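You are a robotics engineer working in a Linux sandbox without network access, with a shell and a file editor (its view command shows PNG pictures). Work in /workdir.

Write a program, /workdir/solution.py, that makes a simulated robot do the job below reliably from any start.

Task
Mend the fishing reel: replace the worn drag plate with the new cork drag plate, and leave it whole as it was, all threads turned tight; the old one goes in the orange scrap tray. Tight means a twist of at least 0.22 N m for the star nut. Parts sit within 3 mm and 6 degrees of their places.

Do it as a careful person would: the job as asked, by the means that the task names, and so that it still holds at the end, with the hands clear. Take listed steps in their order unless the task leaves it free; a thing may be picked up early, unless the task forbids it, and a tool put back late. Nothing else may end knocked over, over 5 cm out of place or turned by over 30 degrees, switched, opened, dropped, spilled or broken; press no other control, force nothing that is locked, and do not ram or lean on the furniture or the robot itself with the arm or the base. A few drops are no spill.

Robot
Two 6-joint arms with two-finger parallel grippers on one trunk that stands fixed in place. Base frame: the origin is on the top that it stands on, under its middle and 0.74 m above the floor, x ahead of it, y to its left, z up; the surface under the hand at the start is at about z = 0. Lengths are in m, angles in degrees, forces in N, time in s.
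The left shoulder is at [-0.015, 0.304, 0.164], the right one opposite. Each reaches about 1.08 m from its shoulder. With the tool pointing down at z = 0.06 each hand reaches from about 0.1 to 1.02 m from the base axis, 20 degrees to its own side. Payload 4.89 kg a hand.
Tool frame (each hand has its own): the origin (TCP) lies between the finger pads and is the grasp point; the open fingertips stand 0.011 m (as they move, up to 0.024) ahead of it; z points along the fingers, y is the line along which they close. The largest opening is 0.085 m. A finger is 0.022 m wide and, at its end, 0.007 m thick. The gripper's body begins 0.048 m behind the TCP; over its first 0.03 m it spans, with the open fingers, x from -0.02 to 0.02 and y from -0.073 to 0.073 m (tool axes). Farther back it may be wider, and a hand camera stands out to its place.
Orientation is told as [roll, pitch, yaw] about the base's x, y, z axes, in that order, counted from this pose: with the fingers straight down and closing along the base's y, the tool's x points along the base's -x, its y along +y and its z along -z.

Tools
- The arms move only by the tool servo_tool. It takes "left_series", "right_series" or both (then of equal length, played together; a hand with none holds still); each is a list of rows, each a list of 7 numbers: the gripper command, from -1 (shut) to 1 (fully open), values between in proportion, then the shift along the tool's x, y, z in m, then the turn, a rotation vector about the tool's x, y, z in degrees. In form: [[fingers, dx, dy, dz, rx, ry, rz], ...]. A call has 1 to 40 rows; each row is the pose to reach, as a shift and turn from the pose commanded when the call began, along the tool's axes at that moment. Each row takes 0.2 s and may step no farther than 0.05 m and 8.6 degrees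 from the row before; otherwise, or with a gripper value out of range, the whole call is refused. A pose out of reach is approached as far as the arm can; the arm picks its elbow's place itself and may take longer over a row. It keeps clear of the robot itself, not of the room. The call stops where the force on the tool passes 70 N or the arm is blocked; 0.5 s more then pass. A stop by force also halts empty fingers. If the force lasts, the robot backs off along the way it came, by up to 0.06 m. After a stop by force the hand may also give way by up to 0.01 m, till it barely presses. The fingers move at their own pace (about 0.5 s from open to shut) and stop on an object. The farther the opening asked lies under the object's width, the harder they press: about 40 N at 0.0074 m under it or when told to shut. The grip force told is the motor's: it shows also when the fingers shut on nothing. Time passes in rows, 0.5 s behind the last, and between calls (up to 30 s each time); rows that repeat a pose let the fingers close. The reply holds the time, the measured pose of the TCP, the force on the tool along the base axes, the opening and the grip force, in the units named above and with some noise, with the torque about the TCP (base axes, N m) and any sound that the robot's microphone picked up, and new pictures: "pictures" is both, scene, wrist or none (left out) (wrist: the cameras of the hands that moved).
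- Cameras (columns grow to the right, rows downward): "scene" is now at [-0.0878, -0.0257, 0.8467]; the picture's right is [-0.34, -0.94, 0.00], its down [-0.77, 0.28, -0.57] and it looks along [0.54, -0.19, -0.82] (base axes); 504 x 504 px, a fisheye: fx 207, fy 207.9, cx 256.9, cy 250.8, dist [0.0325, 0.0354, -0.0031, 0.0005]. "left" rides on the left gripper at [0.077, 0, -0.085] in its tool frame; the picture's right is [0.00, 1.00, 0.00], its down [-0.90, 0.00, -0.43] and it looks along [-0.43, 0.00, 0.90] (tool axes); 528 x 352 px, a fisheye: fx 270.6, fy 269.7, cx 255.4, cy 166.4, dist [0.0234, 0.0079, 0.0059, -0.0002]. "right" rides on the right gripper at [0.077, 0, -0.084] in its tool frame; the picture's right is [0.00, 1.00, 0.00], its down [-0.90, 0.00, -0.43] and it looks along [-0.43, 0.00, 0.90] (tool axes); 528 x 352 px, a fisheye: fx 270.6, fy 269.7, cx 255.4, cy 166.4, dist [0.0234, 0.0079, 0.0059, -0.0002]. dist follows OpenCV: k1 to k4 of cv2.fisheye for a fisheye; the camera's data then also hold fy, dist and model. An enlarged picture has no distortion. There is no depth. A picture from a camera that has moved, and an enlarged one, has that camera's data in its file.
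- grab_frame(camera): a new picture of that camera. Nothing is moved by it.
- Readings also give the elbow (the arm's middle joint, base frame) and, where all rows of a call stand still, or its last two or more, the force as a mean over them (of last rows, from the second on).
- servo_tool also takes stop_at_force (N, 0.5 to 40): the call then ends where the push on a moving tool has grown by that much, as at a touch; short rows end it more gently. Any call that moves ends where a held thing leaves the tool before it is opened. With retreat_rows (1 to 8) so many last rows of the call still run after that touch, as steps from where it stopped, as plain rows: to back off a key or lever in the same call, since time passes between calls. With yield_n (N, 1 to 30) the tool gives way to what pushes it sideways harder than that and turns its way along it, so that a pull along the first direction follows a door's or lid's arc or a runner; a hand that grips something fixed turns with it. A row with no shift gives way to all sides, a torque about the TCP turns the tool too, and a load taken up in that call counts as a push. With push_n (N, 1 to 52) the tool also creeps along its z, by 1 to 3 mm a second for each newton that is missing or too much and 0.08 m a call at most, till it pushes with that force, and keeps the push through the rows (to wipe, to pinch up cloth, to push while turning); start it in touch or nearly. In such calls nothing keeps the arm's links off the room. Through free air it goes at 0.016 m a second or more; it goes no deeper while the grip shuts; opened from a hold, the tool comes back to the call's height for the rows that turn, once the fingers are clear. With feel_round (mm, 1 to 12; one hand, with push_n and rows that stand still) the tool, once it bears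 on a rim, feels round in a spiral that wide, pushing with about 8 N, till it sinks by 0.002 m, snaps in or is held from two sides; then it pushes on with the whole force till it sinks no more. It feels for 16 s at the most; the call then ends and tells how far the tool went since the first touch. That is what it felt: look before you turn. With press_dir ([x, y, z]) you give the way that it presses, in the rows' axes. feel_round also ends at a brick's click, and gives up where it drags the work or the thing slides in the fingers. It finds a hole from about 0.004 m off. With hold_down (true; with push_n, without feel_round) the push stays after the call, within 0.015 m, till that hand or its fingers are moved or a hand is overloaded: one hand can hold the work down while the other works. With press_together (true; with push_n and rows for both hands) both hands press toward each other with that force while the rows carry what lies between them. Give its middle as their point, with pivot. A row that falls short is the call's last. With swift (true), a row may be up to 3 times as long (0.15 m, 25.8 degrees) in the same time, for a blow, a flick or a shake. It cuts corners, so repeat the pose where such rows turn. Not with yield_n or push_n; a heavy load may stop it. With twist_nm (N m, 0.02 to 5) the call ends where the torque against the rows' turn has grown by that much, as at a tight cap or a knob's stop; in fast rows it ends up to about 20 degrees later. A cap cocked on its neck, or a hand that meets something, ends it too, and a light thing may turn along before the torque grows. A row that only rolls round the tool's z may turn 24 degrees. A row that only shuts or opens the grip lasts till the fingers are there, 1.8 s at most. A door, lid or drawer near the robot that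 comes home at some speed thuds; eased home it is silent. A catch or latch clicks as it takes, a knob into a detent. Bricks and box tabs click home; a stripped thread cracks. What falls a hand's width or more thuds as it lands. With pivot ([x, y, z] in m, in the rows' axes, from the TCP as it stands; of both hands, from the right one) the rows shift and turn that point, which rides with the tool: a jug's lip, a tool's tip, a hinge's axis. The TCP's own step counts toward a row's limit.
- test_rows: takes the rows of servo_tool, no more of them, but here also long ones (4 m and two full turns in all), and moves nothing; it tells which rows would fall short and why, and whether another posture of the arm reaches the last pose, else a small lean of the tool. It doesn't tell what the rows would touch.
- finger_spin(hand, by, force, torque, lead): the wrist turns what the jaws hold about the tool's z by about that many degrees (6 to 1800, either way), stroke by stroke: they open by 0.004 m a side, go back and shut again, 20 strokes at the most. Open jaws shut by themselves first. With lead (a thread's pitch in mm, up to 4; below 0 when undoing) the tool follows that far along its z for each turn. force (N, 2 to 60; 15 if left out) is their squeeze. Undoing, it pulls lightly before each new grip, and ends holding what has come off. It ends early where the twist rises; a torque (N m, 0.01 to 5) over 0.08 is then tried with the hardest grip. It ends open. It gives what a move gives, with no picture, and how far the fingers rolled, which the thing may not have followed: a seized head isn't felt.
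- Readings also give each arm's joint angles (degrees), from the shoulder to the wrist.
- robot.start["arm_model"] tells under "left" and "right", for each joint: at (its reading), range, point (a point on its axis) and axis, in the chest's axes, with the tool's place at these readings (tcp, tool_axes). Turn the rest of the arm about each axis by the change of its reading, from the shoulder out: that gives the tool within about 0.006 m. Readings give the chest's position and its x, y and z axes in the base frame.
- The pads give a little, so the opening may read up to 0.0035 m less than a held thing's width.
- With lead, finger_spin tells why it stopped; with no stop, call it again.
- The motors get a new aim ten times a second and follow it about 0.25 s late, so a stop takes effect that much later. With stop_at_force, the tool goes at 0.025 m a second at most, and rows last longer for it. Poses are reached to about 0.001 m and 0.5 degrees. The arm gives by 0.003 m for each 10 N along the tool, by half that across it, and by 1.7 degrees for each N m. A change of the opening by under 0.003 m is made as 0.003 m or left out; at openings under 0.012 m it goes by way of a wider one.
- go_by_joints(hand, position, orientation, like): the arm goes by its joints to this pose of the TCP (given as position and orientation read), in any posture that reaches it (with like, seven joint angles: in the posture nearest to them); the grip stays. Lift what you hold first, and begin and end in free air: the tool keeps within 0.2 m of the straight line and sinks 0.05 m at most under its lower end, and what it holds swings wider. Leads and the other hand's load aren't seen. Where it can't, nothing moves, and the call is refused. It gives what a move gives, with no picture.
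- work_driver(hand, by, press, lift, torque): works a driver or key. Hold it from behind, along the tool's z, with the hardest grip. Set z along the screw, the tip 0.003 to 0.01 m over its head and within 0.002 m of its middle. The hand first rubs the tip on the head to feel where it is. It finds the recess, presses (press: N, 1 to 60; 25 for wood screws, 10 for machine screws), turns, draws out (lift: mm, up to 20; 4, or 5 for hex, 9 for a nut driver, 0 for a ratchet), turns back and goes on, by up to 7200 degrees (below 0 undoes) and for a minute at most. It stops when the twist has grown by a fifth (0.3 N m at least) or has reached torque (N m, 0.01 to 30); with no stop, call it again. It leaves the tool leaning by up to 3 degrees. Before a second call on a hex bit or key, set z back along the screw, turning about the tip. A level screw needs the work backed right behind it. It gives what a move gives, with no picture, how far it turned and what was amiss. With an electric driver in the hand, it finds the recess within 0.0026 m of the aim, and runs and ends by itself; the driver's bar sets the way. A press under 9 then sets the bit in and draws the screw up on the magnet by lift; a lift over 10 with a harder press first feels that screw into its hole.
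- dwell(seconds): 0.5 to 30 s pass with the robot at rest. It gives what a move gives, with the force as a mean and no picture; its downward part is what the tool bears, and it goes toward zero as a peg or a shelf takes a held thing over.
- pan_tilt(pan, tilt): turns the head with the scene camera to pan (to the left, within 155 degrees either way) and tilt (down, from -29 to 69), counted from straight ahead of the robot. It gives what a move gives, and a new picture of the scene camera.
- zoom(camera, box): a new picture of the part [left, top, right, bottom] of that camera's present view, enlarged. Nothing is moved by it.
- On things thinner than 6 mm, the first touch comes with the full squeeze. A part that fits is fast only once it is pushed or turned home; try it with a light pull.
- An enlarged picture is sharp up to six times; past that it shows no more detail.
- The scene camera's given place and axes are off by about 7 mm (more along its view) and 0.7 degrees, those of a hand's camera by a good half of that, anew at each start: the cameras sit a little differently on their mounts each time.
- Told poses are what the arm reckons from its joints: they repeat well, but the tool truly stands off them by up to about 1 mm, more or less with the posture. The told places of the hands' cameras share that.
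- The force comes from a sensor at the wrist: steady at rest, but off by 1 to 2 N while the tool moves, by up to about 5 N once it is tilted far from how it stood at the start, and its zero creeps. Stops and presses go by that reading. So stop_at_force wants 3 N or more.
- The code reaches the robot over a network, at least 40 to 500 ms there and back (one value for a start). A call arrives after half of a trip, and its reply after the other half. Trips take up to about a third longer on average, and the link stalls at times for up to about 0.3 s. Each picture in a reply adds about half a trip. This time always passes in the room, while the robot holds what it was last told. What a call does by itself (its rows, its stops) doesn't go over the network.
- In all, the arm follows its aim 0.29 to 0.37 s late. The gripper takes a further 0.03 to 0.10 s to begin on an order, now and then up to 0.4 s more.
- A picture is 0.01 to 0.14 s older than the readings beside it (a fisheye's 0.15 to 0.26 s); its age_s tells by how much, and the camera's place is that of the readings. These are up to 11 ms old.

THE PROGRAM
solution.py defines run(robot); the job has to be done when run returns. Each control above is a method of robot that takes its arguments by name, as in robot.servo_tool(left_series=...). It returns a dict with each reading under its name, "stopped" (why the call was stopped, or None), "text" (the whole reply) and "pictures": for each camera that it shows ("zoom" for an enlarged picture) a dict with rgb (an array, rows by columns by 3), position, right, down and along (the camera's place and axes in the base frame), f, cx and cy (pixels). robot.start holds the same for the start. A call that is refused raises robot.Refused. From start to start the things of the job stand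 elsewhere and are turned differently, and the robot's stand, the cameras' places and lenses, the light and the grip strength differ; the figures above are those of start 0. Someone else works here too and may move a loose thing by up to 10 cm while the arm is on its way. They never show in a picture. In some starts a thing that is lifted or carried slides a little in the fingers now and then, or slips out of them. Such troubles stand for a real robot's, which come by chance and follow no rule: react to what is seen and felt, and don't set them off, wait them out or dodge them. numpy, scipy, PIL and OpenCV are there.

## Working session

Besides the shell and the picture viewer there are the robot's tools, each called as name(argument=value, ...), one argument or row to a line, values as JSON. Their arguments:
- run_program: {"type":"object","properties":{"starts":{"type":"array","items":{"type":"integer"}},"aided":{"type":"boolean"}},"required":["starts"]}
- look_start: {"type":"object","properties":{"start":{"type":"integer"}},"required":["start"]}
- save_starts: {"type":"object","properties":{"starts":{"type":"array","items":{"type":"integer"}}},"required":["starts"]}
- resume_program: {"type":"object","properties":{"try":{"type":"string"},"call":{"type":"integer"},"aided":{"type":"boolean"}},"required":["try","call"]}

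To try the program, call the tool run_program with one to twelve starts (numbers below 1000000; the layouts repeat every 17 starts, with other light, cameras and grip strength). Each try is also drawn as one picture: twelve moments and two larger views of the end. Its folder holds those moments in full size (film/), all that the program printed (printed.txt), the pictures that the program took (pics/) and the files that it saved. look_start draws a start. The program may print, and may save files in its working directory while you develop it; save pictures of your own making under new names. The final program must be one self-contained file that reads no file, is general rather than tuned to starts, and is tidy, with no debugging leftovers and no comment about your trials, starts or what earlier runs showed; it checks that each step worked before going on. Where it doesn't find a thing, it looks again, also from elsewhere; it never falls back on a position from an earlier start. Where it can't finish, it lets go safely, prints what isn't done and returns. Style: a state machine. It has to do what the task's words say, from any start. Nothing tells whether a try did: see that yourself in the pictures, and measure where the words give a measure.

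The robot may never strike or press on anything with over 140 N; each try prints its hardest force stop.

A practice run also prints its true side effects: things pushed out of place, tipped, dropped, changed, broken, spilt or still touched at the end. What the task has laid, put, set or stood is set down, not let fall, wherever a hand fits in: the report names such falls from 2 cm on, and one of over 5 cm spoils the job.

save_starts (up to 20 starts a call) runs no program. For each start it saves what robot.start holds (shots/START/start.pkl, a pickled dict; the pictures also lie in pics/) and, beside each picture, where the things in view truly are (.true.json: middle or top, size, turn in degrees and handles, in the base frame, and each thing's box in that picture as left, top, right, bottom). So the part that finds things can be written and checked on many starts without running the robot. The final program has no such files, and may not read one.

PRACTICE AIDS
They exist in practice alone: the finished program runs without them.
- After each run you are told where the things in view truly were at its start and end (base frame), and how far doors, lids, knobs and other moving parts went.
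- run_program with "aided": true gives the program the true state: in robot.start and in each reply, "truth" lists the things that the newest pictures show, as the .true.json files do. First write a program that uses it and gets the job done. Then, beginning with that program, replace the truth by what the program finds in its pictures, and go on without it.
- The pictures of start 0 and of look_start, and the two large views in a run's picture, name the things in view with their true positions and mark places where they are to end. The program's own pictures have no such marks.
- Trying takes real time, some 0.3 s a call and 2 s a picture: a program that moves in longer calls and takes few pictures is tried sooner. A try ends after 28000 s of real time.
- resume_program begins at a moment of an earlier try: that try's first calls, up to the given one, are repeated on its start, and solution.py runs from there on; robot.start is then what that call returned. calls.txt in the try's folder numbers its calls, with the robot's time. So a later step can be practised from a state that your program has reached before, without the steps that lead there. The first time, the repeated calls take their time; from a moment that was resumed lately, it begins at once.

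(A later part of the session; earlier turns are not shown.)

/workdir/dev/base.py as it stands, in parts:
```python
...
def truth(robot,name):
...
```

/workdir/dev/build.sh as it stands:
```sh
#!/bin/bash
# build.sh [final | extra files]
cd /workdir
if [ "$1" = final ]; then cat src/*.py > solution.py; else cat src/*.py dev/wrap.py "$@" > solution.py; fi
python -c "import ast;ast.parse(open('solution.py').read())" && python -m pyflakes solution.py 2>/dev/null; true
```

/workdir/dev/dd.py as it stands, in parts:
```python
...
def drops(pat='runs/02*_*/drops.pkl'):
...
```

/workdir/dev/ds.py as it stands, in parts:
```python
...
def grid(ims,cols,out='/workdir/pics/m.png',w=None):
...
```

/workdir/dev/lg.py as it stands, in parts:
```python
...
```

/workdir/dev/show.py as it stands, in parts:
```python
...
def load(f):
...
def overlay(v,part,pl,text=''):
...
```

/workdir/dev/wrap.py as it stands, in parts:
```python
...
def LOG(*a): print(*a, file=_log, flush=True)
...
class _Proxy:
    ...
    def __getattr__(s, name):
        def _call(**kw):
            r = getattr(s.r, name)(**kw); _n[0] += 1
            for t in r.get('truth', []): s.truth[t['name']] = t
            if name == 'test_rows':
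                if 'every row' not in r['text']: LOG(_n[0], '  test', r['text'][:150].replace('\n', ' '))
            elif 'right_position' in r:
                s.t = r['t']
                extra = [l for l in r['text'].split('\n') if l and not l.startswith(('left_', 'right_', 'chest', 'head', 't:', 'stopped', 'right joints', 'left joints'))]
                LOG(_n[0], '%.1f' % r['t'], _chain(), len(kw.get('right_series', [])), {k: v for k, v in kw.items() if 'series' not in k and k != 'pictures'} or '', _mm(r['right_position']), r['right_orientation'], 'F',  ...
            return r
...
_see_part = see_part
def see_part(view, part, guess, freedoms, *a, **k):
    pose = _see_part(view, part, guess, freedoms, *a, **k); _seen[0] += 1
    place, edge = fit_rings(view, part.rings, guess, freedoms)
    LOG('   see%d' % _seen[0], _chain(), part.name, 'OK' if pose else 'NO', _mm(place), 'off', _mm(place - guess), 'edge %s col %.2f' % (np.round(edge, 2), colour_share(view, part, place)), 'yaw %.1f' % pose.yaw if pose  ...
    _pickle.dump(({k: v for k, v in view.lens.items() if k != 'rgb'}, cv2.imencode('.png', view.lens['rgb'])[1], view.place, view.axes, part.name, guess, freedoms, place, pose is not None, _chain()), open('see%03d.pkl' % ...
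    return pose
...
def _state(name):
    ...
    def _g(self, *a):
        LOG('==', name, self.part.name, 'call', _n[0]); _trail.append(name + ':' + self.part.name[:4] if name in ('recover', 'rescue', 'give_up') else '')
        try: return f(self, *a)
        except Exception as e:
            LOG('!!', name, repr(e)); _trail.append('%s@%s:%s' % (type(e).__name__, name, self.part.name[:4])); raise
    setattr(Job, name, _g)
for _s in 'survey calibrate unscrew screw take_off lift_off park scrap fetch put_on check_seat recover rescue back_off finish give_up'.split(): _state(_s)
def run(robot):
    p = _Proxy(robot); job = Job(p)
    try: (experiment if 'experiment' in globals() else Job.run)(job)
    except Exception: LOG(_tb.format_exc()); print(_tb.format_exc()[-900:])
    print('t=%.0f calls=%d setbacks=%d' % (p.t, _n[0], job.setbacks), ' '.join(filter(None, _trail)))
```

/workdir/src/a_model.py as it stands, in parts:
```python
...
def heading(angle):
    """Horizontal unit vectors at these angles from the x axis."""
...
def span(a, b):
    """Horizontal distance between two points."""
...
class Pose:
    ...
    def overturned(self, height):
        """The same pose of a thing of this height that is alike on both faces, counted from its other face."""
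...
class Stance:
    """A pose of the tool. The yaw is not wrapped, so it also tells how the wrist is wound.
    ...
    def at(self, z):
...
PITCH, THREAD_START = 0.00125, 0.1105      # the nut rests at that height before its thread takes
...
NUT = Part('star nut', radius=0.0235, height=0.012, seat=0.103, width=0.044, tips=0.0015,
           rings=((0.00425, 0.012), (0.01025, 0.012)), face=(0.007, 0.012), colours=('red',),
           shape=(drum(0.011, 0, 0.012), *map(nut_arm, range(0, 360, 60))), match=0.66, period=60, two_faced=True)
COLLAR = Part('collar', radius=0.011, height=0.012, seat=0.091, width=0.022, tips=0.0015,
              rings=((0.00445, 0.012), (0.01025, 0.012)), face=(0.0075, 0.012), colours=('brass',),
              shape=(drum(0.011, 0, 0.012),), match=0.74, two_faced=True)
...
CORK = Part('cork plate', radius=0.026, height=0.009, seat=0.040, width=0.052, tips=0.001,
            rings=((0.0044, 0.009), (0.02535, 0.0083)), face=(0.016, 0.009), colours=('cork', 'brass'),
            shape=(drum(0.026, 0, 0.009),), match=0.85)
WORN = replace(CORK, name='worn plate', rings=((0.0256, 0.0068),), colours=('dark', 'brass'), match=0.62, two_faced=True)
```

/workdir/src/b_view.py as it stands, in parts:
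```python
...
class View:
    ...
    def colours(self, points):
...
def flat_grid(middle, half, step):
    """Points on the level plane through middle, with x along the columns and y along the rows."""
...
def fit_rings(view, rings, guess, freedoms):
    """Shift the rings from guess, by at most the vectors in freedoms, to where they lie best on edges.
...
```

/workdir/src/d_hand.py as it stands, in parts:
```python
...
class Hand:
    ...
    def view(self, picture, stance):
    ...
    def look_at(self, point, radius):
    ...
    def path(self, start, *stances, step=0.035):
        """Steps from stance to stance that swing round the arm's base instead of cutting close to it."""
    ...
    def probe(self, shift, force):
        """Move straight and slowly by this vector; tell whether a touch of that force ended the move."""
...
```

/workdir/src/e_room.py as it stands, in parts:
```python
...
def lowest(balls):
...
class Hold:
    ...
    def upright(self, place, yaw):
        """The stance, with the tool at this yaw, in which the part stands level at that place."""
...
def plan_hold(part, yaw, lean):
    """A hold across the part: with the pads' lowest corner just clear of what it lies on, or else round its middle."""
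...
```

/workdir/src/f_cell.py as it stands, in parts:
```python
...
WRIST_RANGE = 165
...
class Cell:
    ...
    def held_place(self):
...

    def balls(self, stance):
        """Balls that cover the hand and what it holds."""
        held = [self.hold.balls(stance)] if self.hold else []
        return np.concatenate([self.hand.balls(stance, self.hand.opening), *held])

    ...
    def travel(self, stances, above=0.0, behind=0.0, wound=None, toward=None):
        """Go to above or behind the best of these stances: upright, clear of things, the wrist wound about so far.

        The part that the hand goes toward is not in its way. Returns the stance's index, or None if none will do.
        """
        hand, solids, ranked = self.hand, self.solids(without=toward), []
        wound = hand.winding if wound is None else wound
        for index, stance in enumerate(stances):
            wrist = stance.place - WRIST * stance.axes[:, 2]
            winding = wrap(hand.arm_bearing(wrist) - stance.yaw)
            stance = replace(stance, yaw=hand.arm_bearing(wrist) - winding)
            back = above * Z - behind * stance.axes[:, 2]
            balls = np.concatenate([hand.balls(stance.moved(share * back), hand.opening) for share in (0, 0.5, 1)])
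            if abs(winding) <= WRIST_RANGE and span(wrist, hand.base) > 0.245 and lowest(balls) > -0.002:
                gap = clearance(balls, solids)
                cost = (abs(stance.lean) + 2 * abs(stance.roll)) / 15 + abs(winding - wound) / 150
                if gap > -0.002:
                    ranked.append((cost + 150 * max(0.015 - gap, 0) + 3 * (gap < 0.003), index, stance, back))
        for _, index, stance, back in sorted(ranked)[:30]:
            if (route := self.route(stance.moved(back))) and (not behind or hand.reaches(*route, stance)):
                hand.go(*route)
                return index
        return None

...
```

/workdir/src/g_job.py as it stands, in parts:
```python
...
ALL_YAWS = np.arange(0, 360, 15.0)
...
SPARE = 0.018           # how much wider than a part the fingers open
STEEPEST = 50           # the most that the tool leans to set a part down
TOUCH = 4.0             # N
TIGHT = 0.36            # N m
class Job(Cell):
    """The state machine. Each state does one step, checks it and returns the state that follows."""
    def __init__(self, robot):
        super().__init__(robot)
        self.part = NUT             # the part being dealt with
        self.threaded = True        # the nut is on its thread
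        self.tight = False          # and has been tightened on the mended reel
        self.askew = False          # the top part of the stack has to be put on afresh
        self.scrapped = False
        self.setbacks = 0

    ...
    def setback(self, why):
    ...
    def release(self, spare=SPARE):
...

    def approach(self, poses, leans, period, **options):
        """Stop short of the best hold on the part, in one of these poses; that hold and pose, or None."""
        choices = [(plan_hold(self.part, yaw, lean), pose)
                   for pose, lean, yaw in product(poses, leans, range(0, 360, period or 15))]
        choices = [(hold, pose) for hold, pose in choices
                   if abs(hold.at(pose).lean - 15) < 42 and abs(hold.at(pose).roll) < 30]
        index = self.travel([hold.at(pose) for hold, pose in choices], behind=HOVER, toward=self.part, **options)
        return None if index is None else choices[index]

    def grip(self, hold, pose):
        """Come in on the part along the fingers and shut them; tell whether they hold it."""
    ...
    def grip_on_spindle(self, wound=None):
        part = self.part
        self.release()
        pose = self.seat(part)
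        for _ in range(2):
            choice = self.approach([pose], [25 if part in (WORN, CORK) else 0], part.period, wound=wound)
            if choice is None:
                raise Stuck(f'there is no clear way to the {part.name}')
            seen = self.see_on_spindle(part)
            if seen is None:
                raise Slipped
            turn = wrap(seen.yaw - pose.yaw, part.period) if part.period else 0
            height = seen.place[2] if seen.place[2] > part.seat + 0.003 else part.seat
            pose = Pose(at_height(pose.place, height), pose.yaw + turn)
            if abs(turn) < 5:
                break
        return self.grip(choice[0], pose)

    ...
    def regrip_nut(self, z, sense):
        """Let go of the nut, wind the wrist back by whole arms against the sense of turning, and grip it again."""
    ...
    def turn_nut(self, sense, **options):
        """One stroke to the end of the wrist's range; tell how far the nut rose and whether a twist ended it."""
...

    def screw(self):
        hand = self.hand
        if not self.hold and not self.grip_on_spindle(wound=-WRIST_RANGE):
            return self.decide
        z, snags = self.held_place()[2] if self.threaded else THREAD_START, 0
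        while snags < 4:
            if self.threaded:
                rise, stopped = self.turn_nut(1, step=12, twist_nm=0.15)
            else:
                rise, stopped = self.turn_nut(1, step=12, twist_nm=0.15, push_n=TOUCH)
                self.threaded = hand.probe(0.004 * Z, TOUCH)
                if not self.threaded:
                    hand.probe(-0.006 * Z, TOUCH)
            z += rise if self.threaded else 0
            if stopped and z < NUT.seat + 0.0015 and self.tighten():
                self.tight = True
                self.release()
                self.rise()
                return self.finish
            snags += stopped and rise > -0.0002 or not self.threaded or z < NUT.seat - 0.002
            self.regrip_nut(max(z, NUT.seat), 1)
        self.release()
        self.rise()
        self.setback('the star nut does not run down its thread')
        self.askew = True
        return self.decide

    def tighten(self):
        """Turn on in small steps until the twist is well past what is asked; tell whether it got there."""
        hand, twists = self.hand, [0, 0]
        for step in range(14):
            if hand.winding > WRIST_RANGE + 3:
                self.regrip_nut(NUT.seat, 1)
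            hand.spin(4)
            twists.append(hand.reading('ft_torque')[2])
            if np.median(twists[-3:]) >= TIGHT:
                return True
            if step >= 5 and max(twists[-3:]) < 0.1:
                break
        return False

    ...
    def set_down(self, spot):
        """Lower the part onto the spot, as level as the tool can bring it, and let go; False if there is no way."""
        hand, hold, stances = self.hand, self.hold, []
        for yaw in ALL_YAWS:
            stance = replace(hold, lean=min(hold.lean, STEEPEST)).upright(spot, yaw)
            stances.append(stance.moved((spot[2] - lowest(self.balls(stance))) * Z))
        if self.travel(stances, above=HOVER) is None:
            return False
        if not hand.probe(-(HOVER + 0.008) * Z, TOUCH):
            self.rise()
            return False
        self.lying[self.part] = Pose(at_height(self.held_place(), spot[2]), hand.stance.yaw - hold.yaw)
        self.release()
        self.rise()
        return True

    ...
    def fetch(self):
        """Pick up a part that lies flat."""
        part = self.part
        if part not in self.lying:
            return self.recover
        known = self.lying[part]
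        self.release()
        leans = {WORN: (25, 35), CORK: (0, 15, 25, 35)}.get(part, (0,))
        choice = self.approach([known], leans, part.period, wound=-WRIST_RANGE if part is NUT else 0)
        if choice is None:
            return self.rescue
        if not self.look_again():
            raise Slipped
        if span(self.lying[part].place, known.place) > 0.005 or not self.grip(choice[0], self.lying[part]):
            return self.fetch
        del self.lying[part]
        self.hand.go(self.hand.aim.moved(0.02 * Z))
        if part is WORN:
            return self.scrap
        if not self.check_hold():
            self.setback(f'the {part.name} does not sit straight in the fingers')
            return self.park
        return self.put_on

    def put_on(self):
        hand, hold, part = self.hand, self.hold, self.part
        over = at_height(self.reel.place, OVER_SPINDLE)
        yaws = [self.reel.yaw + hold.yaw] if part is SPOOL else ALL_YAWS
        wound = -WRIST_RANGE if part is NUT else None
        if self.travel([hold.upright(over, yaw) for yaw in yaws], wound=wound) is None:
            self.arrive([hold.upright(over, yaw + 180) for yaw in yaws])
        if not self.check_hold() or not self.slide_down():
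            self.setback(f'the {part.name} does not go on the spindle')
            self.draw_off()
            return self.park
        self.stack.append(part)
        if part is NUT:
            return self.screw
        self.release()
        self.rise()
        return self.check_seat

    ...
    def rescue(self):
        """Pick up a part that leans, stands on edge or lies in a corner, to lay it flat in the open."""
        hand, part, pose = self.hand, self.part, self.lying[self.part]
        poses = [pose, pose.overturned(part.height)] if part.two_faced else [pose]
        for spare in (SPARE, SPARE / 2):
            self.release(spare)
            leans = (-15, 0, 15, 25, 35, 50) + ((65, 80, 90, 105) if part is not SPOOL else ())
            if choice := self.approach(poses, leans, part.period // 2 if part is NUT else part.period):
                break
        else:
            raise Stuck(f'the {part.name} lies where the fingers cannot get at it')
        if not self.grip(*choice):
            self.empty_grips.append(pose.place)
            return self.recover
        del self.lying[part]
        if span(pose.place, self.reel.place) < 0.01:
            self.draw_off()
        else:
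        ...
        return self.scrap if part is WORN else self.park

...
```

View /workdir/pics/m.png

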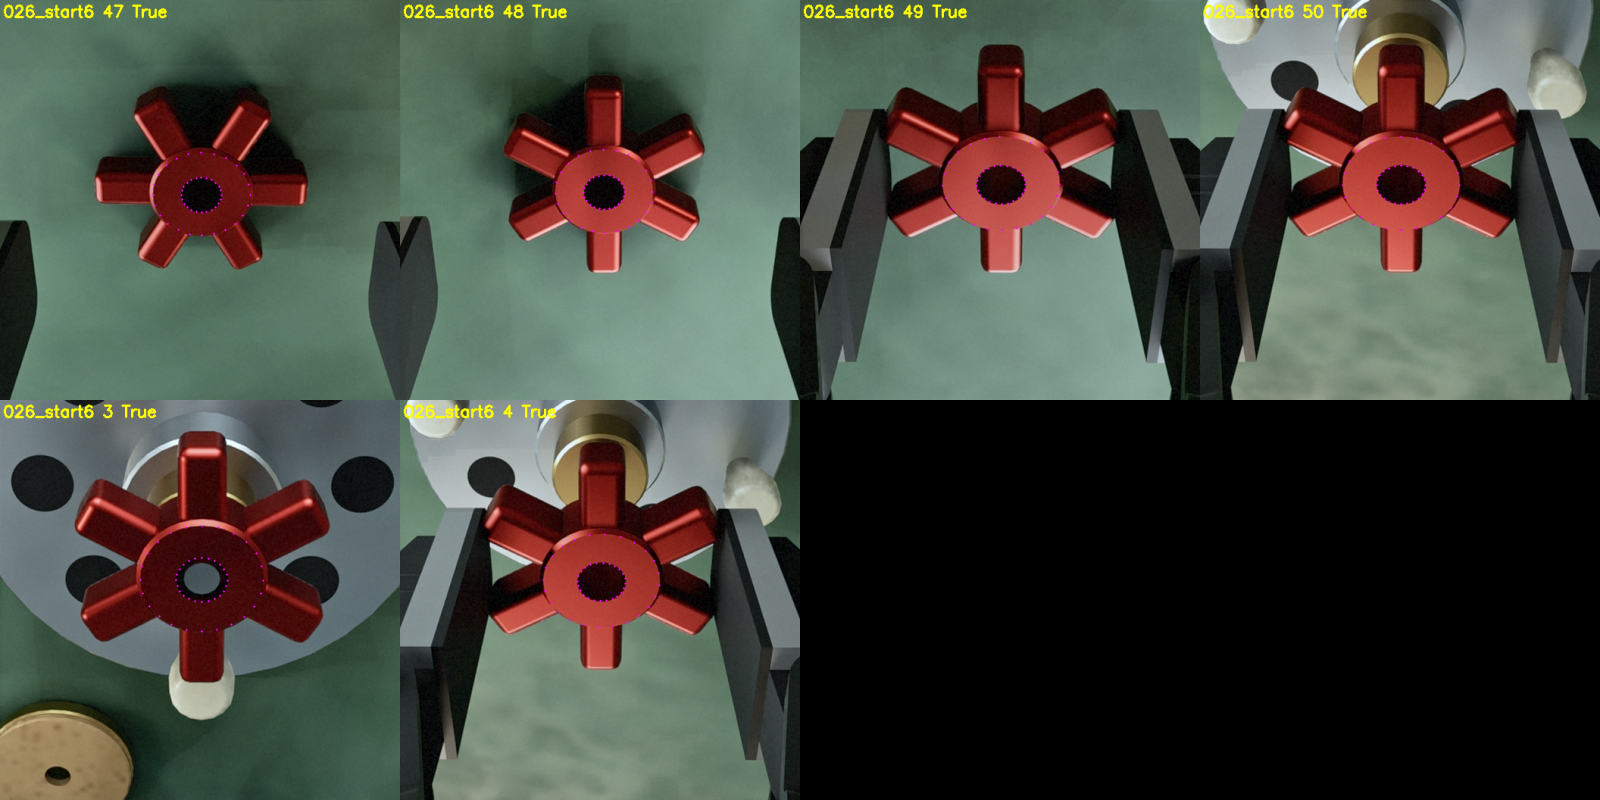

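```bash
cd /workdir && python - <<'E'
import sys; sys.path.insert(0,'dev')
from dd import *
for d in drops(): print(d['id'], d['part'].name, {k:v for k,v in d['truth'].items() if k not in('name','box','size')})
E
python dev/lg.py 026_start5 '^434 ' 5 8 | sed -E "s/\{'hand[^}]*//"; python dev/lg.py 026_start5 'DROP star' 0 12 | sed -E "s/\{'hand[^}]*//"
```

```text
20.0.0 star nut {'centre': [0.322, -0.181, 0.006], 'yaw': -179.0, 'tilt': 0, 'foot_top_z': [0.0, 0.012]}
20.0.1 collar {'centre': [0.18, -0.103, 0.097], 'yaw': -47.0, 'tilt': 0, 'foot_top_z': [0.091, 0.103]}
20.1.0 star nut {'centre': [0.31, -0.27, 0.006], 'yaw': 165.0, 'tilt': 0, 'foot_top_z': [0.0, 0.012]}
20.1.1 collar {'centre': [0.251, -0.173, 0.097], 'yaw': -51.0, 'tilt': 0, 'foot_top_z': [0.091, 0.103]}
20.12.0 star nut {'centre': [0.25, -0.05, 0.006], 'yaw': 152.0, 'tilt': 0, 'foot_top_z': [0.0, 0.012]}
20.12.1 collar {'centre': [0.305, -0.15, 0.097], 'yaw': -94.0, 'tilt': 0, 'foot_top_z': [0.091, 0.103]}
20.15.0 star nut {'centre': [0.243, -0.198, 0.006], 'yaw': 178.0, 'tilt': 0, 'foot_top_z': [0.0, 0.012]}
20.15.1 collar {'centre': [0.18, -0.102, 0.097], 'yaw': -44.0, 'tilt': 0, 'foot_top_z': [0.091, 0.103]}
20.4.0 star nut {'centre': [0.331, -0.198, 0.01], 'yaw': 132.0, 'tilt': 180, 'foot_top_z': [0.004, 0.016]}
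20.4.1 collar {'centre': [0.181, -0.103, 0.097], 'yaw': -46.0, 'tilt': 0, 'foot_top_z': [0.091, 0.103]}
20.6.0 star nut {'centre': [0.279, 0.01, 0.006], 'yaw': 152.0, 'tilt': 0, 'foot_top_z': [0.0, 0.012]}
20.6.1 collar {'centre': [0.305, -0.1, 0.097], 'yaw': -97.0, 'tilt': 0, 'foot_top_z': [0.091, 0.103]}
21.0.0 star nut {'centre': [0.27, -0.147, 0.006], 'yaw': -90.0, 'tilt': 180, 'foot_top_z': [0.0, 0.012]}
21.0.1 star nut {'centre': [0.31, -0.16, 0.006], 'yaw': -97.0, 'tilt': 180, 'foot_top_z': [0.0, 0.012]}
21.0.2 star nut {'centre': [0.346, -0.15, 0.006], 'yaw': -47.0, 'tilt': 180, 'foot_top_z': [0.0, 0.012]}
21.0.3 collar {'centre': [0.325, -0.171, 0.011], 'yaw': -13.0, 'tilt': 90, 'foot_top_z': [-0.004, 0.026]}
21.0.4 spool {'centre': [0.33, -0.221, 0.023], 'yaw': 178.0, 'tilt': 157, 'foot_top_z': [-0.017, 0.064]}
21.0.5 worn plate {'centre': [0.315, -0.124, 0.01], 'yaw': -100.0, 'tilt': 13, 'foot_top_z': [-0.002, 0.023]}
21.0.6 cork plate {'centre': [0.338, -0.13, 0.024], 'yaw': 148.0, 'tilt': 13, 'foot_top_z': [0.013, 0.035]}
21.1.0 star nut {'centre': [0.296, -0.256, 0.006], 'yaw': -146.0, 'tilt': 0, 'foot_top_z': [0.0, 0.012]}
21.1.1 star nut {'centre': [0.296, -0.243, 0.006], 'yaw': -142.0, 'tilt': 0, 'foot_top_z': [0.0, 0.012]}
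21.1.2 star nut {'centre': [0.237, -0.254, 0.023], 'yaw': 176.0, 'tilt': 90, 'foot_top_z': [0.0, 0.046]}
21.1.3 collar {'centre': [0.242, -0.147, 0.088], 'yaw': 57.0, 'tilt': 90, 'foot_top_z': [0.073, 0.103]}
21.15.0 star nut {'centre': [0.232, -0.165, 0.006], 'yaw': -169.0, 'tilt': 0, 'foot_top_z': [0.0, 0.012]}
21.15.1 star nut {'centre': [0.298, -0.247, 0.006], 'yaw': -160.0, 'tilt': 0, 'foot_top_z': [0.0, 0.012]}
21.4.0 star nut {'centre': [0.334, -0.192, 0.026], 'yaw': 149.0, 'tilt': 90, 'foot_top_z': [-0.005, 0.057]}
21.4.1 collar {'centre': [0.208, -0.148, 0.006], 'yaw': -112.0, 'tilt': 180, 'foot_top_z': [0.0, 0.012]}
21.4.2 spool {'centre': [0.266, -0.154, 0.039], 'yaw': -46.0, 'tilt': 20, 'foot_top_z': [-0.003, 0.081]}
21.4.3 worn plate {'centre': [0.182, -0.104, 0.114], 'yaw': -26.0, 'tilt': 33, 'foot_top_z': [0.094, 0.135]}
21.6.0 star nut {'centre': [0.201, 0.147, 0.022], 'yaw': 121.0, 'tilt': 90, 'foot_top_z': [-0.009, 0.053]}
21.6.1 collar {'centre': [0.211, -0.139, 0.006], 'yaw': -96.0, 'tilt': 0, 'foot_top_z': [0.0, 0.012]}
21.6.2 collar {'centre': [0.18, -0.139, 0.006], 'yaw': -55.0, 'tilt': 180, 'foot_top_z': [0.0, 0.012]}
21.6.3 collar {'centre': [0.247, -0.112, 0.006], 'yaw': -63.0, 'tilt': 180, 'foot_top_z': [0.0, 0.012]}
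21.6.4 spool {'centre': [0.24, 0.01, 0.024], 'yaw': -74.0, 'tilt': 0, 'foot_top_z': [0.0, 0.047]}
21.6.5 spool {'centre': [0.253, -0.004, 0.024], 'yaw': -89.0, 'tilt': 0, 'foot_top_z': [0.0, 0.047]}
21.6.6 worn plate {'centre': [0.23, -0.147, 0.005], 'yaw': -93.0, 'tilt': 0, 'foot_top_z': [0.0, 0.009]}
21.6.7 worn plate {'centre': [0.249, -0.134, 0.023], 'yaw': -84.0, 'tilt': 50, 'foot_top_z': [-0.008, 0.053]}
21.6.8 cork plate {'centre': [0.188, -0.088, 0.005], 'yaw': 9.0, 'tilt': 0, 'foot_top_z': [0.0, 0.009]}
21.6.9 cork plate {'centre': [0.155, -0.063, 0.005], 'yaw': 21.0, 'tilt': 0, 'foot_top_z': [0.0, 0.009]}
21.6.10 cork plate {'centre': [0.19, -0.085, 0.005], 'yaw': 15.0, 'tilt': 0, 'foot_top_z': [0.0, 0.009]}
...
   see63 fetch/check_hold/see star nut OK [290.2 -137.7 20.4] off [-0.0 -0.1 0.2] edge [0.86 0.69] col 1.00 yaw 30.6
== put_on star nut call 429
431 746.7 put_on/tg 13  [179.7 -102.5 151.1] [-0.1, -0.2, -149.9] F [0.0, -0.5, -0.5] w43.5 f35 j-164  
   see64 put_on/check_hold/see star nut OK [179.9 -102.5 131.6] off [0.0 0.0 4.2] edge [0.78 0.57] col 1.00 yaw 29.8
433 748.4 put_on/slide_down/settle 0 
434 750.5 put_on/slide_down/probe 6 sf4.0 [180.2 -102.7 129.7] [0.0, -0.1, -150.0] F [-0.6, -0.5, 0.5] w43.5 f36 j-164 STOP 6: the force on the tool changed by as much as
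== screw star nut call 434
435 757.1 screw/turn_nut/spin 28 {'twist_nm': 0.15, 'push_n': 4.0} [180.1 -102.8 128.8] [0.0, -0.1, -118.8] F [-0.8, -0.9, 3.0] w43.5 f35 j165  
436 758.6 screw/probe 3 sf4.0 [180.1 -102.8 128.8] [0.0, -0.1, -118.8] F [-0.6, -0.7, -0.2] w43.5 f36 j165 STOP 3: the force on the tool changed by as much as was asked; 
437 760.0 screw/regrip_nut/release/sf 1  [180.1 -102.8 128.8] [0.0, -0.1, -118.8] F [-0.9, -0.6, 0.3] w62.4 f0 j165  
438 763.8 screw/regrip_nut/spin 14  [180.0 -102.6 128.5] [0.3, -0.2, -178.9] F [-0.5, -1.1, 0.2] w62.4 f0 j-135  
439 765.0 screw/regrip_nut/settle 0 
440 767.1 screw/regrip_nut/shut/sf 1  [180.2 -103.0 133.1] [-0.2, 0.0, -178.9] F [0.3, -0.7, 0.1] w44.0 f36 j-135  
441 773.2 screw/turn_nut/spin 26 {'twist_nm': 0.15} [180.1 -102.9 132.1] [-0.2, -0.1, -119.0] F [-0.7, -0.8, -0.1] w44.0 f37 j165  
...
DROP star nut [290.1 -138.1 65.3]
!! put_on Slipped()
== recover star nut call 399
400 684.1 recover/release/sf 1  [289.9 -138.2 89.1] [-0.2, -0.1, 91.0] F [-0.1, -1.3, -0.1] w62.9 f0 j-62  
401 685.5 recover/rise/go 2  [289.8 -138.4 119.1] [-0.2, -0.1, 91.0] F [-0.3, -0.8, -0.8] w62.9 f0 j-62  
403 688.4 recover/search/viewpoints/face/tg 8  [270.9 -97.5 196.4] [0.2, 19.8, 120.0] F [-0.7, -1.0, -0.6] w62.9 f0 j-70  
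406 697.0 recover/search/viewpoints/face/tg 34  [396.7 -202.7 178.6] [-0.1, 0.2, -120.1] F [-0.9, -0.2, 0.1] w62.9 f0 j133  
409 700.9 recover/search/viewpoints/face/tg 11  [286.2 -66.6 178.0] [-0.2, 0.0, -89.9] F [0.0, -0.3, -0.3] w62.9 f0 j129  
   likely59 star nut 3 [290.0 -138.0 6.0] [286.0 -410.0 6.0]
412 704.9 recover/search/examine/viewpoints/face/tg 6  [286.1 -182.0 106.2] [0.2, 20.1, -90.2] F [0.2, 0.4, -0.2] w62.9 f0 j96  
415 708.2 recover/search/examine/viewpoints/face/tg 8  [349.0 -202.7 100.2] [0.2, -0.1, -120.0] F [-1.0, 0.1, -0.4] w62.9 f0 j135  
418 711.1 recover/search/examine/viewpoints/face/tg 5  [286.1 -114.2 100.3] [0.0, -0.1, -89.9] F [-0.1, -1.2, 0.4] w62.9 f0 j123  
   loc60 recover/search/examine star nut 3 at [290.0 -138.0 6.0] score 0.83 [290.1 -136.5 6.5] yaw 30 tilt 3 fall -96
```

```bash
cd /workdir
sed -i "s/if 'series' not in k and k != 'pictures'} or ''/if 'series' not in k and k not in ('pictures', 'hand', 'position', 'like', 'orientation', 'press_dir')} or ''/" dev/wrap.py
for s in 2 3 5 12; do grep -A12 -B3 '^== rescue' runs/026_start$s/log.txt | grep 'loc\|approach\|shut\|set_down/probe\|see' | sed -E "s/ F \[.*\] w/ w/; s/stopped.*/STOP/; s/\{.*\}//" | cut -c1-150; echo; done
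cat > dev/tr3.py <<'E'
import sys; sys.path.insert(0,'dev')
from show import *
import collections
for run in sorted(glob.glob('runs/02[346]_start*')+glob.glob('runs/019_start*')):
    d=collections.defaultdict(list)
    for f in sorted(glob.glob(run+'/see*.pkl')):
        try: v,part,g,fr,pl,ok,ch=load(f)
        except Exception: continue
        if not ok or part not in (CORK,COLLAR) or 'survey' in ch or 'spindle' in ch: continue
        r,h=part.face; rgb=np.median(v.colours((pl+h*Z+r*heading(np.arange(0,360,7.5)))[None])[0],axis=0)
        hsv=cv2.cvtColor(np.float32(rgb[None,None]/255),cv2.COLOR_RGB2HSV)[0,0]; d[part.name].append('%.0f'%hsv[0])
    print(run[5:],' | '.join(k[:4]+' '+' '.join(x) for k,x in sorted(d.items())))
E
python dev/tr3.py
```

```text
   loc36 recover/search/examine star nut 3 at [298.0 -242.0 6.0] score 0.77 [296.9 -240.3 5.9] yaw 53 tilt 2 fall -100
263 399.5 rescue/approach/travel/go 20  [296.3 -242.0 53.3] [-1.5, -1.9, 113.1] w62.8 f0 j-105  
266 404.7 rescue/grip/shut/set_fingers 1  [296.6 -241.1 24.1] [-1.3, -1.6, 113.0] w44.0 f39 j-104  
270 412.0 park/set_down/probe 11  [309.7 -269.8 24.3] [-0.1, 0.0, 105.2] w44.0 f39 j-102 STOP
   see37 park/look_again/see_lying/see star nut OK [309.8 -269.9 0.0] off [0.1 -0.2 0.0] edge [0.8  0.62] col 1.00 yaw 45.4

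   loc17 recover/search/examine worn plate 3 at [522.0 -262.0 24.5] score 0.78 [521.5 -267.2 24.4] yaw -1 tilt 6 fall -129
168 303.9 rescue/approach/travel/go 4  [517.8 -271.3 71.8] [-0.7, 6.5, -136.4] w70.7 f0 j136  
171 309.9 rescue/grip/shut/set_fingers 1  [519.9 -269.0 42.1] [-0.7, 6.4, -136.4] w52.2 f41 j136  
   loc27 recover/search/examine cork plate 3 at [262.0 -242.0 14.5] score 1.11 [264.6 -240.9 21.2] yaw 1 tilt 47 fall -81
253 421.4 rescue/approach/travel/go 4  [261.1 -246.6 71.9] [-5.2, 3.0, 103.5] w70.0 f0 j-90  
256 427.2 rescue/grip/shut/set_fingers 1  [264.2 -247.6 41.8] [-5.2, 3.0, 103.5] w51.4 f41 j-91  
260 436.2 park/set_down/probe 11  [390.3 -209.6 23.7] [-0.5, 50.1, 89.8] w51.4 f40 j-42 STOP
   see28 park/look_again/see_lying/see cork plate OK [390.2 -220.3 0.0] off [-0.2 0.1 0.0] edge [0.83 0.74] col 1.00 yaw 0.0

   loc20 recover/search/examine worn plate 3 at [282.0 -170.0 14.5] score 1.07 [284.6 -171.6 4.9] yaw -0 tilt 2 fall 180
   see21 recover/look_again/see_lying/see worn plate NO [284.3 -172.6 0.0] off [-0.5 -0.9 0.0] edge [0.74] col 0.00 
185 329.1 rescue/approach/travel/go 17  [282.6 -171.8 52.4] [-0.9, -1.7, 29.9] w69.9 f0 j-5  
188 335.1 rescue/grip/shut/set_fingers 1  [284.1 -171.7 22.7] [-0.9, -1.7, 29.9] w52.1 f37 j-5  
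   loc23 recover/search/examine worn plate 3 at [310.0 -226.0 4.5] score 1.15 [311.1 -225.2 5.0] yaw 0 tilt 3 fall -135
   see24 recover/look_again/see_lying/see worn plate NO [310.7 -226.1 0.0] off [-0.6 -1.1 0.0] edge [0.73] col 0.00 
216 375.8 rescue/approach/travel/go 6  [309.4 -227.3 52.3] [2.8, 0.7, -59.8] w70.7 f0 j71  
219 381.9 rescue/grip/shut/set_fingers 1  [310.2 -225.7 22.8] [2.7, 0.6, -59.9] w52.1 f36 j72  
223 390.1 scrap/set_down/probe 11  [332.0 -332.3 27.3] [0.2, -0.1, -74.9] w51.6 f37 j65 STOP
   see25 scrap/look_again/see_lying/see worn plate NO [332.6 -333.4 4.0] off [0.5 -0.9 0.0] edge [0.7] col 0.00 

   loc13 recover/search/examine collar 3 at [302.0 -122.0 86.0] score 0.75 [300.4 -122.2 87.3] yaw 6 tilt 92 fall -95
139 229.0 rescue/approach/travel/go 13  [303.0 -124.7 134.9] [4.4, -1.9, 84.7] w40.3 f0 j-58  
142 233.7 rescue/grip/shut/set_fingers 1  [301.9 -123.1 105.4] [4.4, -1.9, 84.8] w22.1 f37 j-57  
146 242.8 park/set_down/probe 11  [275.5 -40.8 24.1] [0.2, 49.8, 120.1] w21.8 f36 j-45 STOP
   see14 park/look_again/see_lying/see collar OK [275.7 -46.3 0.0] off [-4.7 3.2 0.0] edge [0.75 0.55] col 1.00 yaw 0.0

019_start0 coll 42
019_start10 coll 39 43 41 | cork 39 36 34
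019_start13 coll 39 39 38 | cork 31 30
019_start15 coll 42 41 41 | cork 36 38 36 33
019_start16 coll 41 40 40 41 | cork 36 31 33 32
019_start2 coll 45 44 43 | cork 33 33 32 32 33 32 32
019_start4 coll 39
019_start8 coll 42 42 41 | cork 31 31 29 29
023_start0 coll 39 40 42 43 41 | cork 32 31 30
024_start12 coll 58 38 38 39 40 | cork 35 35 34 31 29 30
024_start13 coll 38 40 39 37 36 40 40 40 | cork 31 31 30
024_start15 coll 38 39 40 39 42 | cork 34 31 32
024_start2 coll 48 44 44 45 44 | cork 33 33 32 31
024_start4 coll 36 37 39 39 39 | cork 31 29 29
024_start8 coll 38 39 39 38 41 | cork 30 31 30 30 30 30 31 32 29 30 30 29
026_start0 coll 42 41 41 40 42 | cork 32 31 32
026_start12 coll 40 38 50 60 38 | cork 35 31 30
026_start2 coll 48 44 45 44 41 43 45 43 | cork 33 33 32 32
026_start3 coll 44 41 41 42 38 40 39 42 | cork 32 31 32 32 30 31
026_start5 coll 36 39 38 38 39 35 36 38 | cork 30 30 29 30
026_start6 coll 40 46 43 44 46 | cork 36 36 34
```

```bash
cd /workdir && cat > dev/tr4.py <<'E'
import sys; sys.path.insert(0,'dev')
from show import *
def mottle(v,pl,a=2.,b=6.):
    g=flat_grid(pl+.009*Z,.026,.0005); r=np.linalg.norm(g-pl-.009*Z,axis=-1); m=np.float32((r>.0065)&(r<.0225))
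    s=np.log(np.nan_to_num(v.colours(g)).sum(-1)+10)
    f=lambda k: cv2.GaussianBlur(s*m,(0,0),k)/(cv2.GaussianBlur(m,(0,0),k)+1e-6)
    d=(f(a)-f(b))[(r>.009)&(r<.020)]
    return 1000*np.percentile(abs(d),40)
ims=[]
for run in sorted(glob.glob('runs/02[346-9]_start*')+glob.glob('runs/019_start*')):
    o=[]
    for f in sorted(glob.glob(run+'/see*.pkl')):
        try: v,part,g,fr,pl,ok,ch=load(f)
        except Exception: continue
        flipped = part is WORN and not ok and fit_rings(v,part.rings,g,fr)[1][-1]>.5
        if flipped or (ok and part is CORK and 'survey' not in ch and 'spindle' not in ch):
            o.append('%s%.1f/%.1f'%('B' if flipped else 'h' if 'hold' in ch else 'l',mottle(v,pl),mottle(v,pl,2,4)))
            if flipped or (len(ims)%2 and 'hold' not in ch) or (len(ims)<3 and 'hold' not in ch): ims.append(overlay(v,None,pl,o[-1]))
    print(run[5:],' '.join(o))
grid(ims[:8],4,w=330)
E
python dev/tr4.py
```

```text
019_start0 
019_start10 l5.0/3.4 h11.2/6.8 h11.1/6.8
019_start13 l11.9/8.0 h12.4/7.6
019_start15 l7.8/5.3 l6.5/4.3 l7.9/5.4 h12.6/7.6
019_start16 l7.6/5.0 h20.2/10.6 h12.9/8.0 h12.8/7.8
019_start2 l9.9/6.9 l11.0/6.9 l11.1/7.3 l10.9/7.2 l11.3/7.3 l10.4/7.2 h18.4/10.4
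019_start4 
019_start8 l13.1/7.9 l13.2/8.2 h18.0/12.0 h12.1/8.1
023_start0 l10.0/6.5 h13.8/8.1 h11.6/7.7
024_start12 l8.4/5.6 l6.0/4.0 l8.6/5.6 h16.2/9.5 h15.3/9.4 h15.4/9.2
024_start13 l13.3/8.7 h13.1/7.8 h11.5/7.2
024_start15 l7.0/5.1 h14.0/8.6 h11.4/7.4
024_start2 l10.0/7.0 l10.9/7.0 h17.6/10.3 h15.2/9.0
024_start4 l9.7/6.9 h17.1/9.7 h15.4/8.9
024_start8 l10.3/7.2 l13.8/8.4 h20.2/12.6 h13.2/8.2 h13.0/8.2 l8.8/6.2 l9.1/6.2 h19.7/11.7 h18.2/10.6 h19.0/10.2 h19.1/10.9 h20.9/11.6
026_start0 l8.4/5.8 h13.3/7.9 h10.4/6.6
026_start12 l8.1/5.5 h16.4/9.6 h14.4/8.9
026_start2 l10.6/7.3 l11.0/7.2 h18.4/10.4 h13.4/8.4
026_start3 l10.1/7.3 h17.6/9.8 l10.1/6.9 l9.5/6.5 h14.5/8.8 h13.2/8.5
026_start5 B6.2/3.1 B5.2/2.7 B8.6/4.0 l11.8/7.6 l11.8/7.6 h14.0/8.1 h12.6/7.5
026_start6 l10.7/7.2 h21.2/11.6 h14.1/7.9
```

View /workdir/pics/m.png

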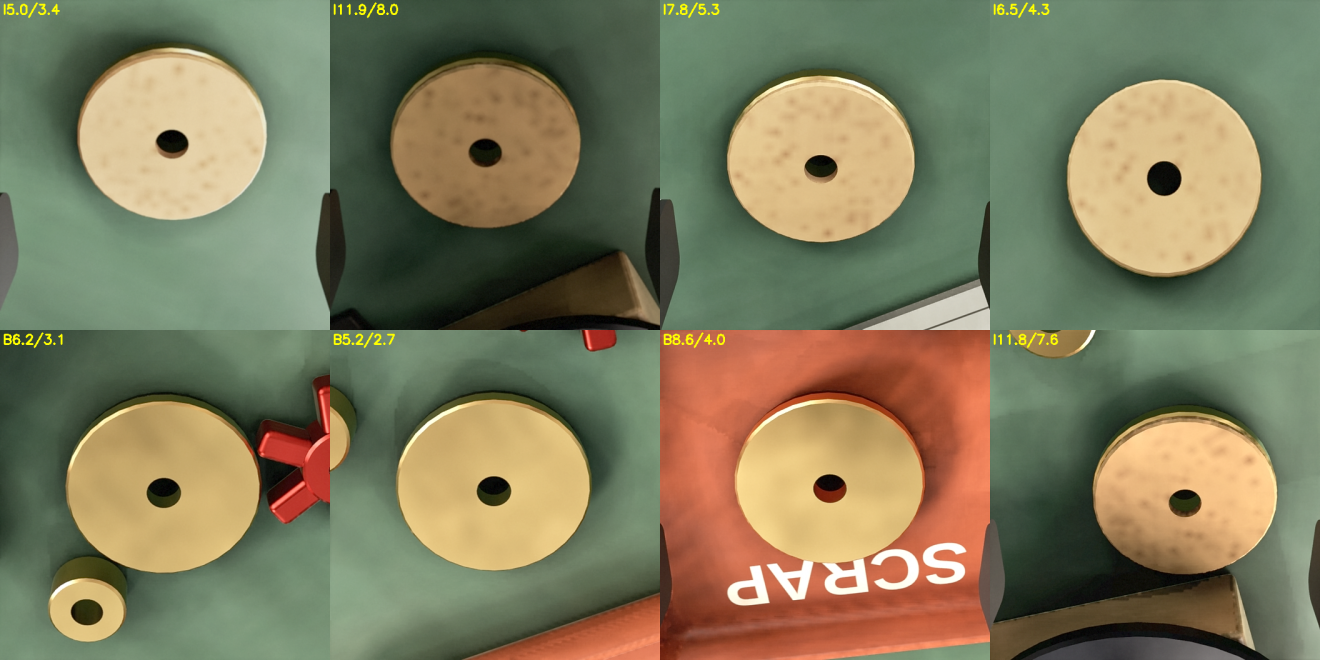

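```bash
cd /workdir && cat > dev/tr5.py <<'E'
import sys; sys.path.insert(0,'dev')
from show import *
def specks(view, place, sig=1.6, q=97, ch=slice(1,3)):
    grid = flat_grid(place + CORK.height * Z, CORK.radius, 0.0005)
    shade = cv2.GaussianBlur(np.log(np.nan_to_num(view.colours(grid))[..., ch].sum(-1) + 10), (0, 0), sig)
    xx, yy, xy = (cv2.Sobel(shade, -1, *o, scale=1/4) for o in ((2, 0), (0, 2), (1, 1)))
    dip = (xx + yy) / 2 - np.hypot((xx - yy) / 2, xy)
    r = np.linalg.norm((grid - place)[..., :2], axis=-1)
    return 1000*np.percentile(dip[(r > 0.008) & (r < 0.021)], q)
D={'B':[],'l':[],'h':[]}
for f in sorted(glob.glob('runs/02[346-9]_start*/see*.pkl')+glob.glob('runs/019_start*/see*.pkl')+glob.glob('runs/03*_start*/see*.pkl')):
    try: v,part,g,fr,pl,ok,ch=load(f)
    except Exception: continue
    flipped = part is WORN and not ok and fit_rings(v,part.rings,g,fr)[1][-1]>.5
    if flipped or (ok and part is CORK and 'survey' not in ch and 'spindle' not in ch): D['B' if flipped else 'h' if 'hold' in ch else 'l'].append((v,pl,f))
for sig in (1.2,1.6,2.2):
  for q in (90,97,99):
    print(sig,q,*['%s %s'%(k,np.sort([specks(v,pl,sig,q) for v,pl,f in L])[:5].round(2)) for k,L in D.items()])
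E
python dev/tr5.py
```

```text
1.2 90 B [0.53 0.53 0.53] l [1.46 1.97 1.99 2.11 2.13] h [1.91 1.93 2.   2.08 2.1 ]
1.2 97 B [1.1  1.19 1.3 ] l [5.2  6.75 6.96 7.01 7.18] h [6.56 7.45 7.61 7.8  7.87]
1.2 99 B [1.49 1.72 1.92] l [ 8.83 11.76 12.07 12.34 12.67] h [10.77 12.44 13.01 13.39 13.52]
1.6 90 B [0.43 0.45 0.46] l [1.35 1.71 1.75 1.87 1.87] h [1.57 1.59 1.6  1.63 1.77]
1.6 97 B [0.89 1.05 1.06] l [4.15 5.55 5.56 5.6  5.66] h [4.9  5.84 5.87 5.97 6.  ]
1.6 99 B [1.29 1.44 1.6 ] l [6.33 8.73 9.03 9.11 9.3 ] h [7.67 9.11 9.56 9.7  9.78]
2.2 90 B [0.35 0.37 0.45] l [0.98 1.24 1.26 1.3  1.31] h [0.98 1.02 1.06 1.08 1.1 ]
2.2 97 B [0.73 0.88 0.9 ] l [2.7  3.46 3.59 3.6  3.65] h [3.02 3.52 3.61 3.71 3.74]
2.2 99 B [1.   1.2  1.21] l [3.9  5.15 5.25 5.55 5.58] h [4.61 5.63 5.67 5.75 5.84]
```

```bash
cd /workdir && cat > dev/ed.py <<'E'
def sub(p, old, new):
    p='src/'+[f for f in __import__('os').listdir('src') if f.startswith(p)][0]
    s=open(p).read(); assert s.count(old)==1, (s.count(old), old); open(p,'w').write(s.replace(old,new))
E
python - <<'E'
import sys; sys.path.insert(0,'dev')
from ed import sub
sub('b_','''def see_part(''','''def speckle(view, place):
    """How plainly the plate that lies there shows the dark specks of cork; its brass back has none."""
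    grid = flat_grid(place + CORK.height * Z, CORK.radius, 0.0005)
    shade = cv2.GaussianBlur(np.log(np.nan_to_num(view.colours(grid))[..., 1:].sum(-1) + 10), (0, 0), 1.6)
    xx, yy, xy = (cv2.Sobel(shade, -1, *order) for order in ((2, 0), (0, 2), (1, 1)))
    dips = (xx + yy) / 2 - np.hypot((xx - yy) / 2, xy)
    radii = np.linalg.norm((grid - place)[..., :2], axis=-1)
    return float(np.percentile(dips[(radii > 0.008) & (radii < 0.021)], 99))


def see_part(''')
sub('e_','''    def balls(self, stance):''','''    def overturned(self):
        """The same hold, with the part's other face counted as its top."""
        up = Z @ Stance(Z, self.yaw, self.lean).axes
        return replace(self, offset=self.offset + self.part.height * up, lean=self.lean + 180)

    def balls(self, stance):''')
sub('f_',"lowest(balls) > -0.002:","lowest(balls * (1, 1, 1, 1.15)) > -0.002:")
sub('g_','''STEEPEST = 50           # the most that the tool leans to set a part down
''','''LOW_NUT = THREAD_START - 0.004      # a nut below this height is on its thread, or upside down
''')
sub('g_','''        self.askew = False          # the top''','''        self.nut_inverted = False   # its thread only takes with the right face up
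        self.speckle = 0.0          # how plainly the new plate has shown its cork face
        self.askew = False          # the top''')
sub('g_','''    def approach(self, poses, leans, period, **options):
        """Stop short of the best hold on the part, in one of these poses; that hold and pose, or None."""
        choices = [(plan_hold(self.part, yaw, lean), pose)
                   for pose, lean, yaw in product(poses, leans, range(0, 360, period or 15))]
        choices = [(hold, pose) for hold, pose in choices
                   if abs(hold.at(pose).lean - 15) < 42 and abs(hold.at(pose).roll) < 30]
''','''    def approach(self, poses, leans, yaws=None, **options):
        """Stop short of the best hold on the part, in one of these poses; that hold and pose, or None."""
        choices = [(plan_hold(self.part, yaw, lean), pose)
                   for pose, lean, yaw in product(poses, leans, yaws or range(0, 360, self.part.period or 15))]
        choices = [(hold, pose) for hold, pose in choices
                   if -42 < hold.at(pose).lean < 57 and abs(hold.at(pose).roll) < 30]
''')
sub('g_',"else 0], part.period, wound=wound)","else 0], wound=wound)")
sub('g_',"self.approach([known], leans, part.period, wound","self.approach([known], leans, wound")
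sub('g_',"self.approach(poses, leans, part.period // 2 if part is NUT else part.period)","self.approach(poses, leans, range(0, 360, 30) if part is NUT else None)")
s=open('src/g_job.py').read()
a=s.index("    def screw(self):"); b=s.index("    def tighten(self):")
s=s[:a]+'''    def start_thread(self):
        """Turn the nut under a light push until it holds against a light pull; its height then, or None."""
        hand = self.hand
        for _ in range(3):
            z = self.held_place()[2]
            rise, _ = self.turn_nut(1, step=12, twist_nm=0.15, push_n=TOUCH)
            self.nut_inverted = self.held_place()[2] < LOW_NUT
            if hand.probe(0.004 * Z, TOUCH):
                self.threaded, self.nut_inverted = True, False
                return (z if z < LOW_NUT else THREAD_START) + rise
            if self.nut_inverted:
                break
            hand.probe(-0.006 * Z, TOUCH)
            self.regrip_nut(THREAD_START, 1)
        return None

    def screw(self):
        if not self.hold and not self.grip_on_spindle(wound=-WRIST_RANGE):
            return self.decide
        z, snags = self.held_place()[2] if self.threaded else self.start_thread(), 0
        if z is None:
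            self.setback('the thread of the star nut does not take')
            return self.lift_off
        while snags < 4:
            self.regrip_nut(max(z, NUT.seat), 1)
            rise, stopped = self.turn_nut(1, step=12, twist_nm=0.15)
            z += rise
            if stopped and z < NUT.seat + 0.0015 and self.tighten():
                self.tight = True
                self.release()
                self.rise()
                return self.finish
            snags += stopped and rise > -0.0002 or z < NUT.seat - 0.002
        self.release()
        self.rise()
        self.setback('the star nut does not run down its thread')
        self.askew = True
        return self.decide

'''+s[b:]
open('src/g_job.py','w').write(s)
sub('g_','''        """Lower the part onto the spot, as level as the tool can bring it, and let go; False if there is no way."""
        hand, hold, stances = self.hand, self.hold, []
        for yaw in ALL_YAWS:
            stance = replace(hold, lean=min(hold.lean, STEEPEST)).upright(spot, yaw)
''','''        """Lower the part onto the spot and let go; False if there is no way.

        If the tool can't lean so far as to bring the part level, it leans enough for the part to tip onto its underside.
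        """
        hand, hold, stances = self.hand, self.hold, []
        for yaw in ALL_YAWS:
            stance = replace(hold, lean=min(hold.lean, max(50, hold.lean - 65))).upright(spot, yaw)
''')
sub('g_','''        if span(self.lying[part].place, known.place) > 0.005 or not self.grip(choice[0], self.lying[part]):
            return self.fetch
''','''        if span(self.lying[part].place, known.place) > 0.005:
            return self.fetch
        if self.on_wrong_face():
            return self.turn_over
        if not self.grip(choice[0], self.lying[part]):
            return self.fetch
''')
sub('g_','''    def put_on(self):''','''    def on_wrong_face(self):
        if self.part is CORK:
            place = self.lying[CORK].place
            now = speckle(self.hand.look_at(place + CORK.height * Z, CORK.radius + 0.004), place)
            self.speckle = max(self.speckle, now)
            return now < 0.45 * self.speckle
        return self.part is NUT and self.nut_inverted

    def turn_over(self):
        """Take the part with the tool leaning far one way, to put it down leaning the other way."""
        part = self.part
        self.setback(f'the {part.name} keeps lying upside down')
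        choice = self.approach([self.lying[part]], [-40], range(30, 360, 60) if part is NUT else None)
        if choice is None:
            return self.rescue
        if not self.grip(*choice):
            return self.fetch
        del self.lying[part]
        self.hold, self.nut_inverted = self.hold.overturned(), False
        return self.park

    def put_on(self):''')
E
sed -i "s/put_on check_seat recover/turn_over put_on check_seat recover/; s/if name in ('recover', 'rescue', 'give_up')/if name in ('rescue', 'give_up', 'turn_over')/" dev/wrap.py
sed -i "s/' '.join(filter(None, _trail)))/' '.join(filter(None, _trail))[:500])/" dev/wrap.py
cat > dev/x5.py <<'E'


# ======== dev: turn the nut and the cork plate over once before they go on
def experiment(job):
    real, done = job.on_wrong_face, []
    def once():
        out = real(); LOG('   face', job.part.name, out, job.speckle, 'tilt', {k[:8]: v.get('tilt') for k, v in job.robot.truth.items()})
        if job.part in (NUT, CORK) and job.part not in done:
            done.append(job.part); return True
        return out
    job.on_wrong_face = once
    Job.run(job)
E
dev/build.sh dev/x5.py
```

```text
(no output)
```

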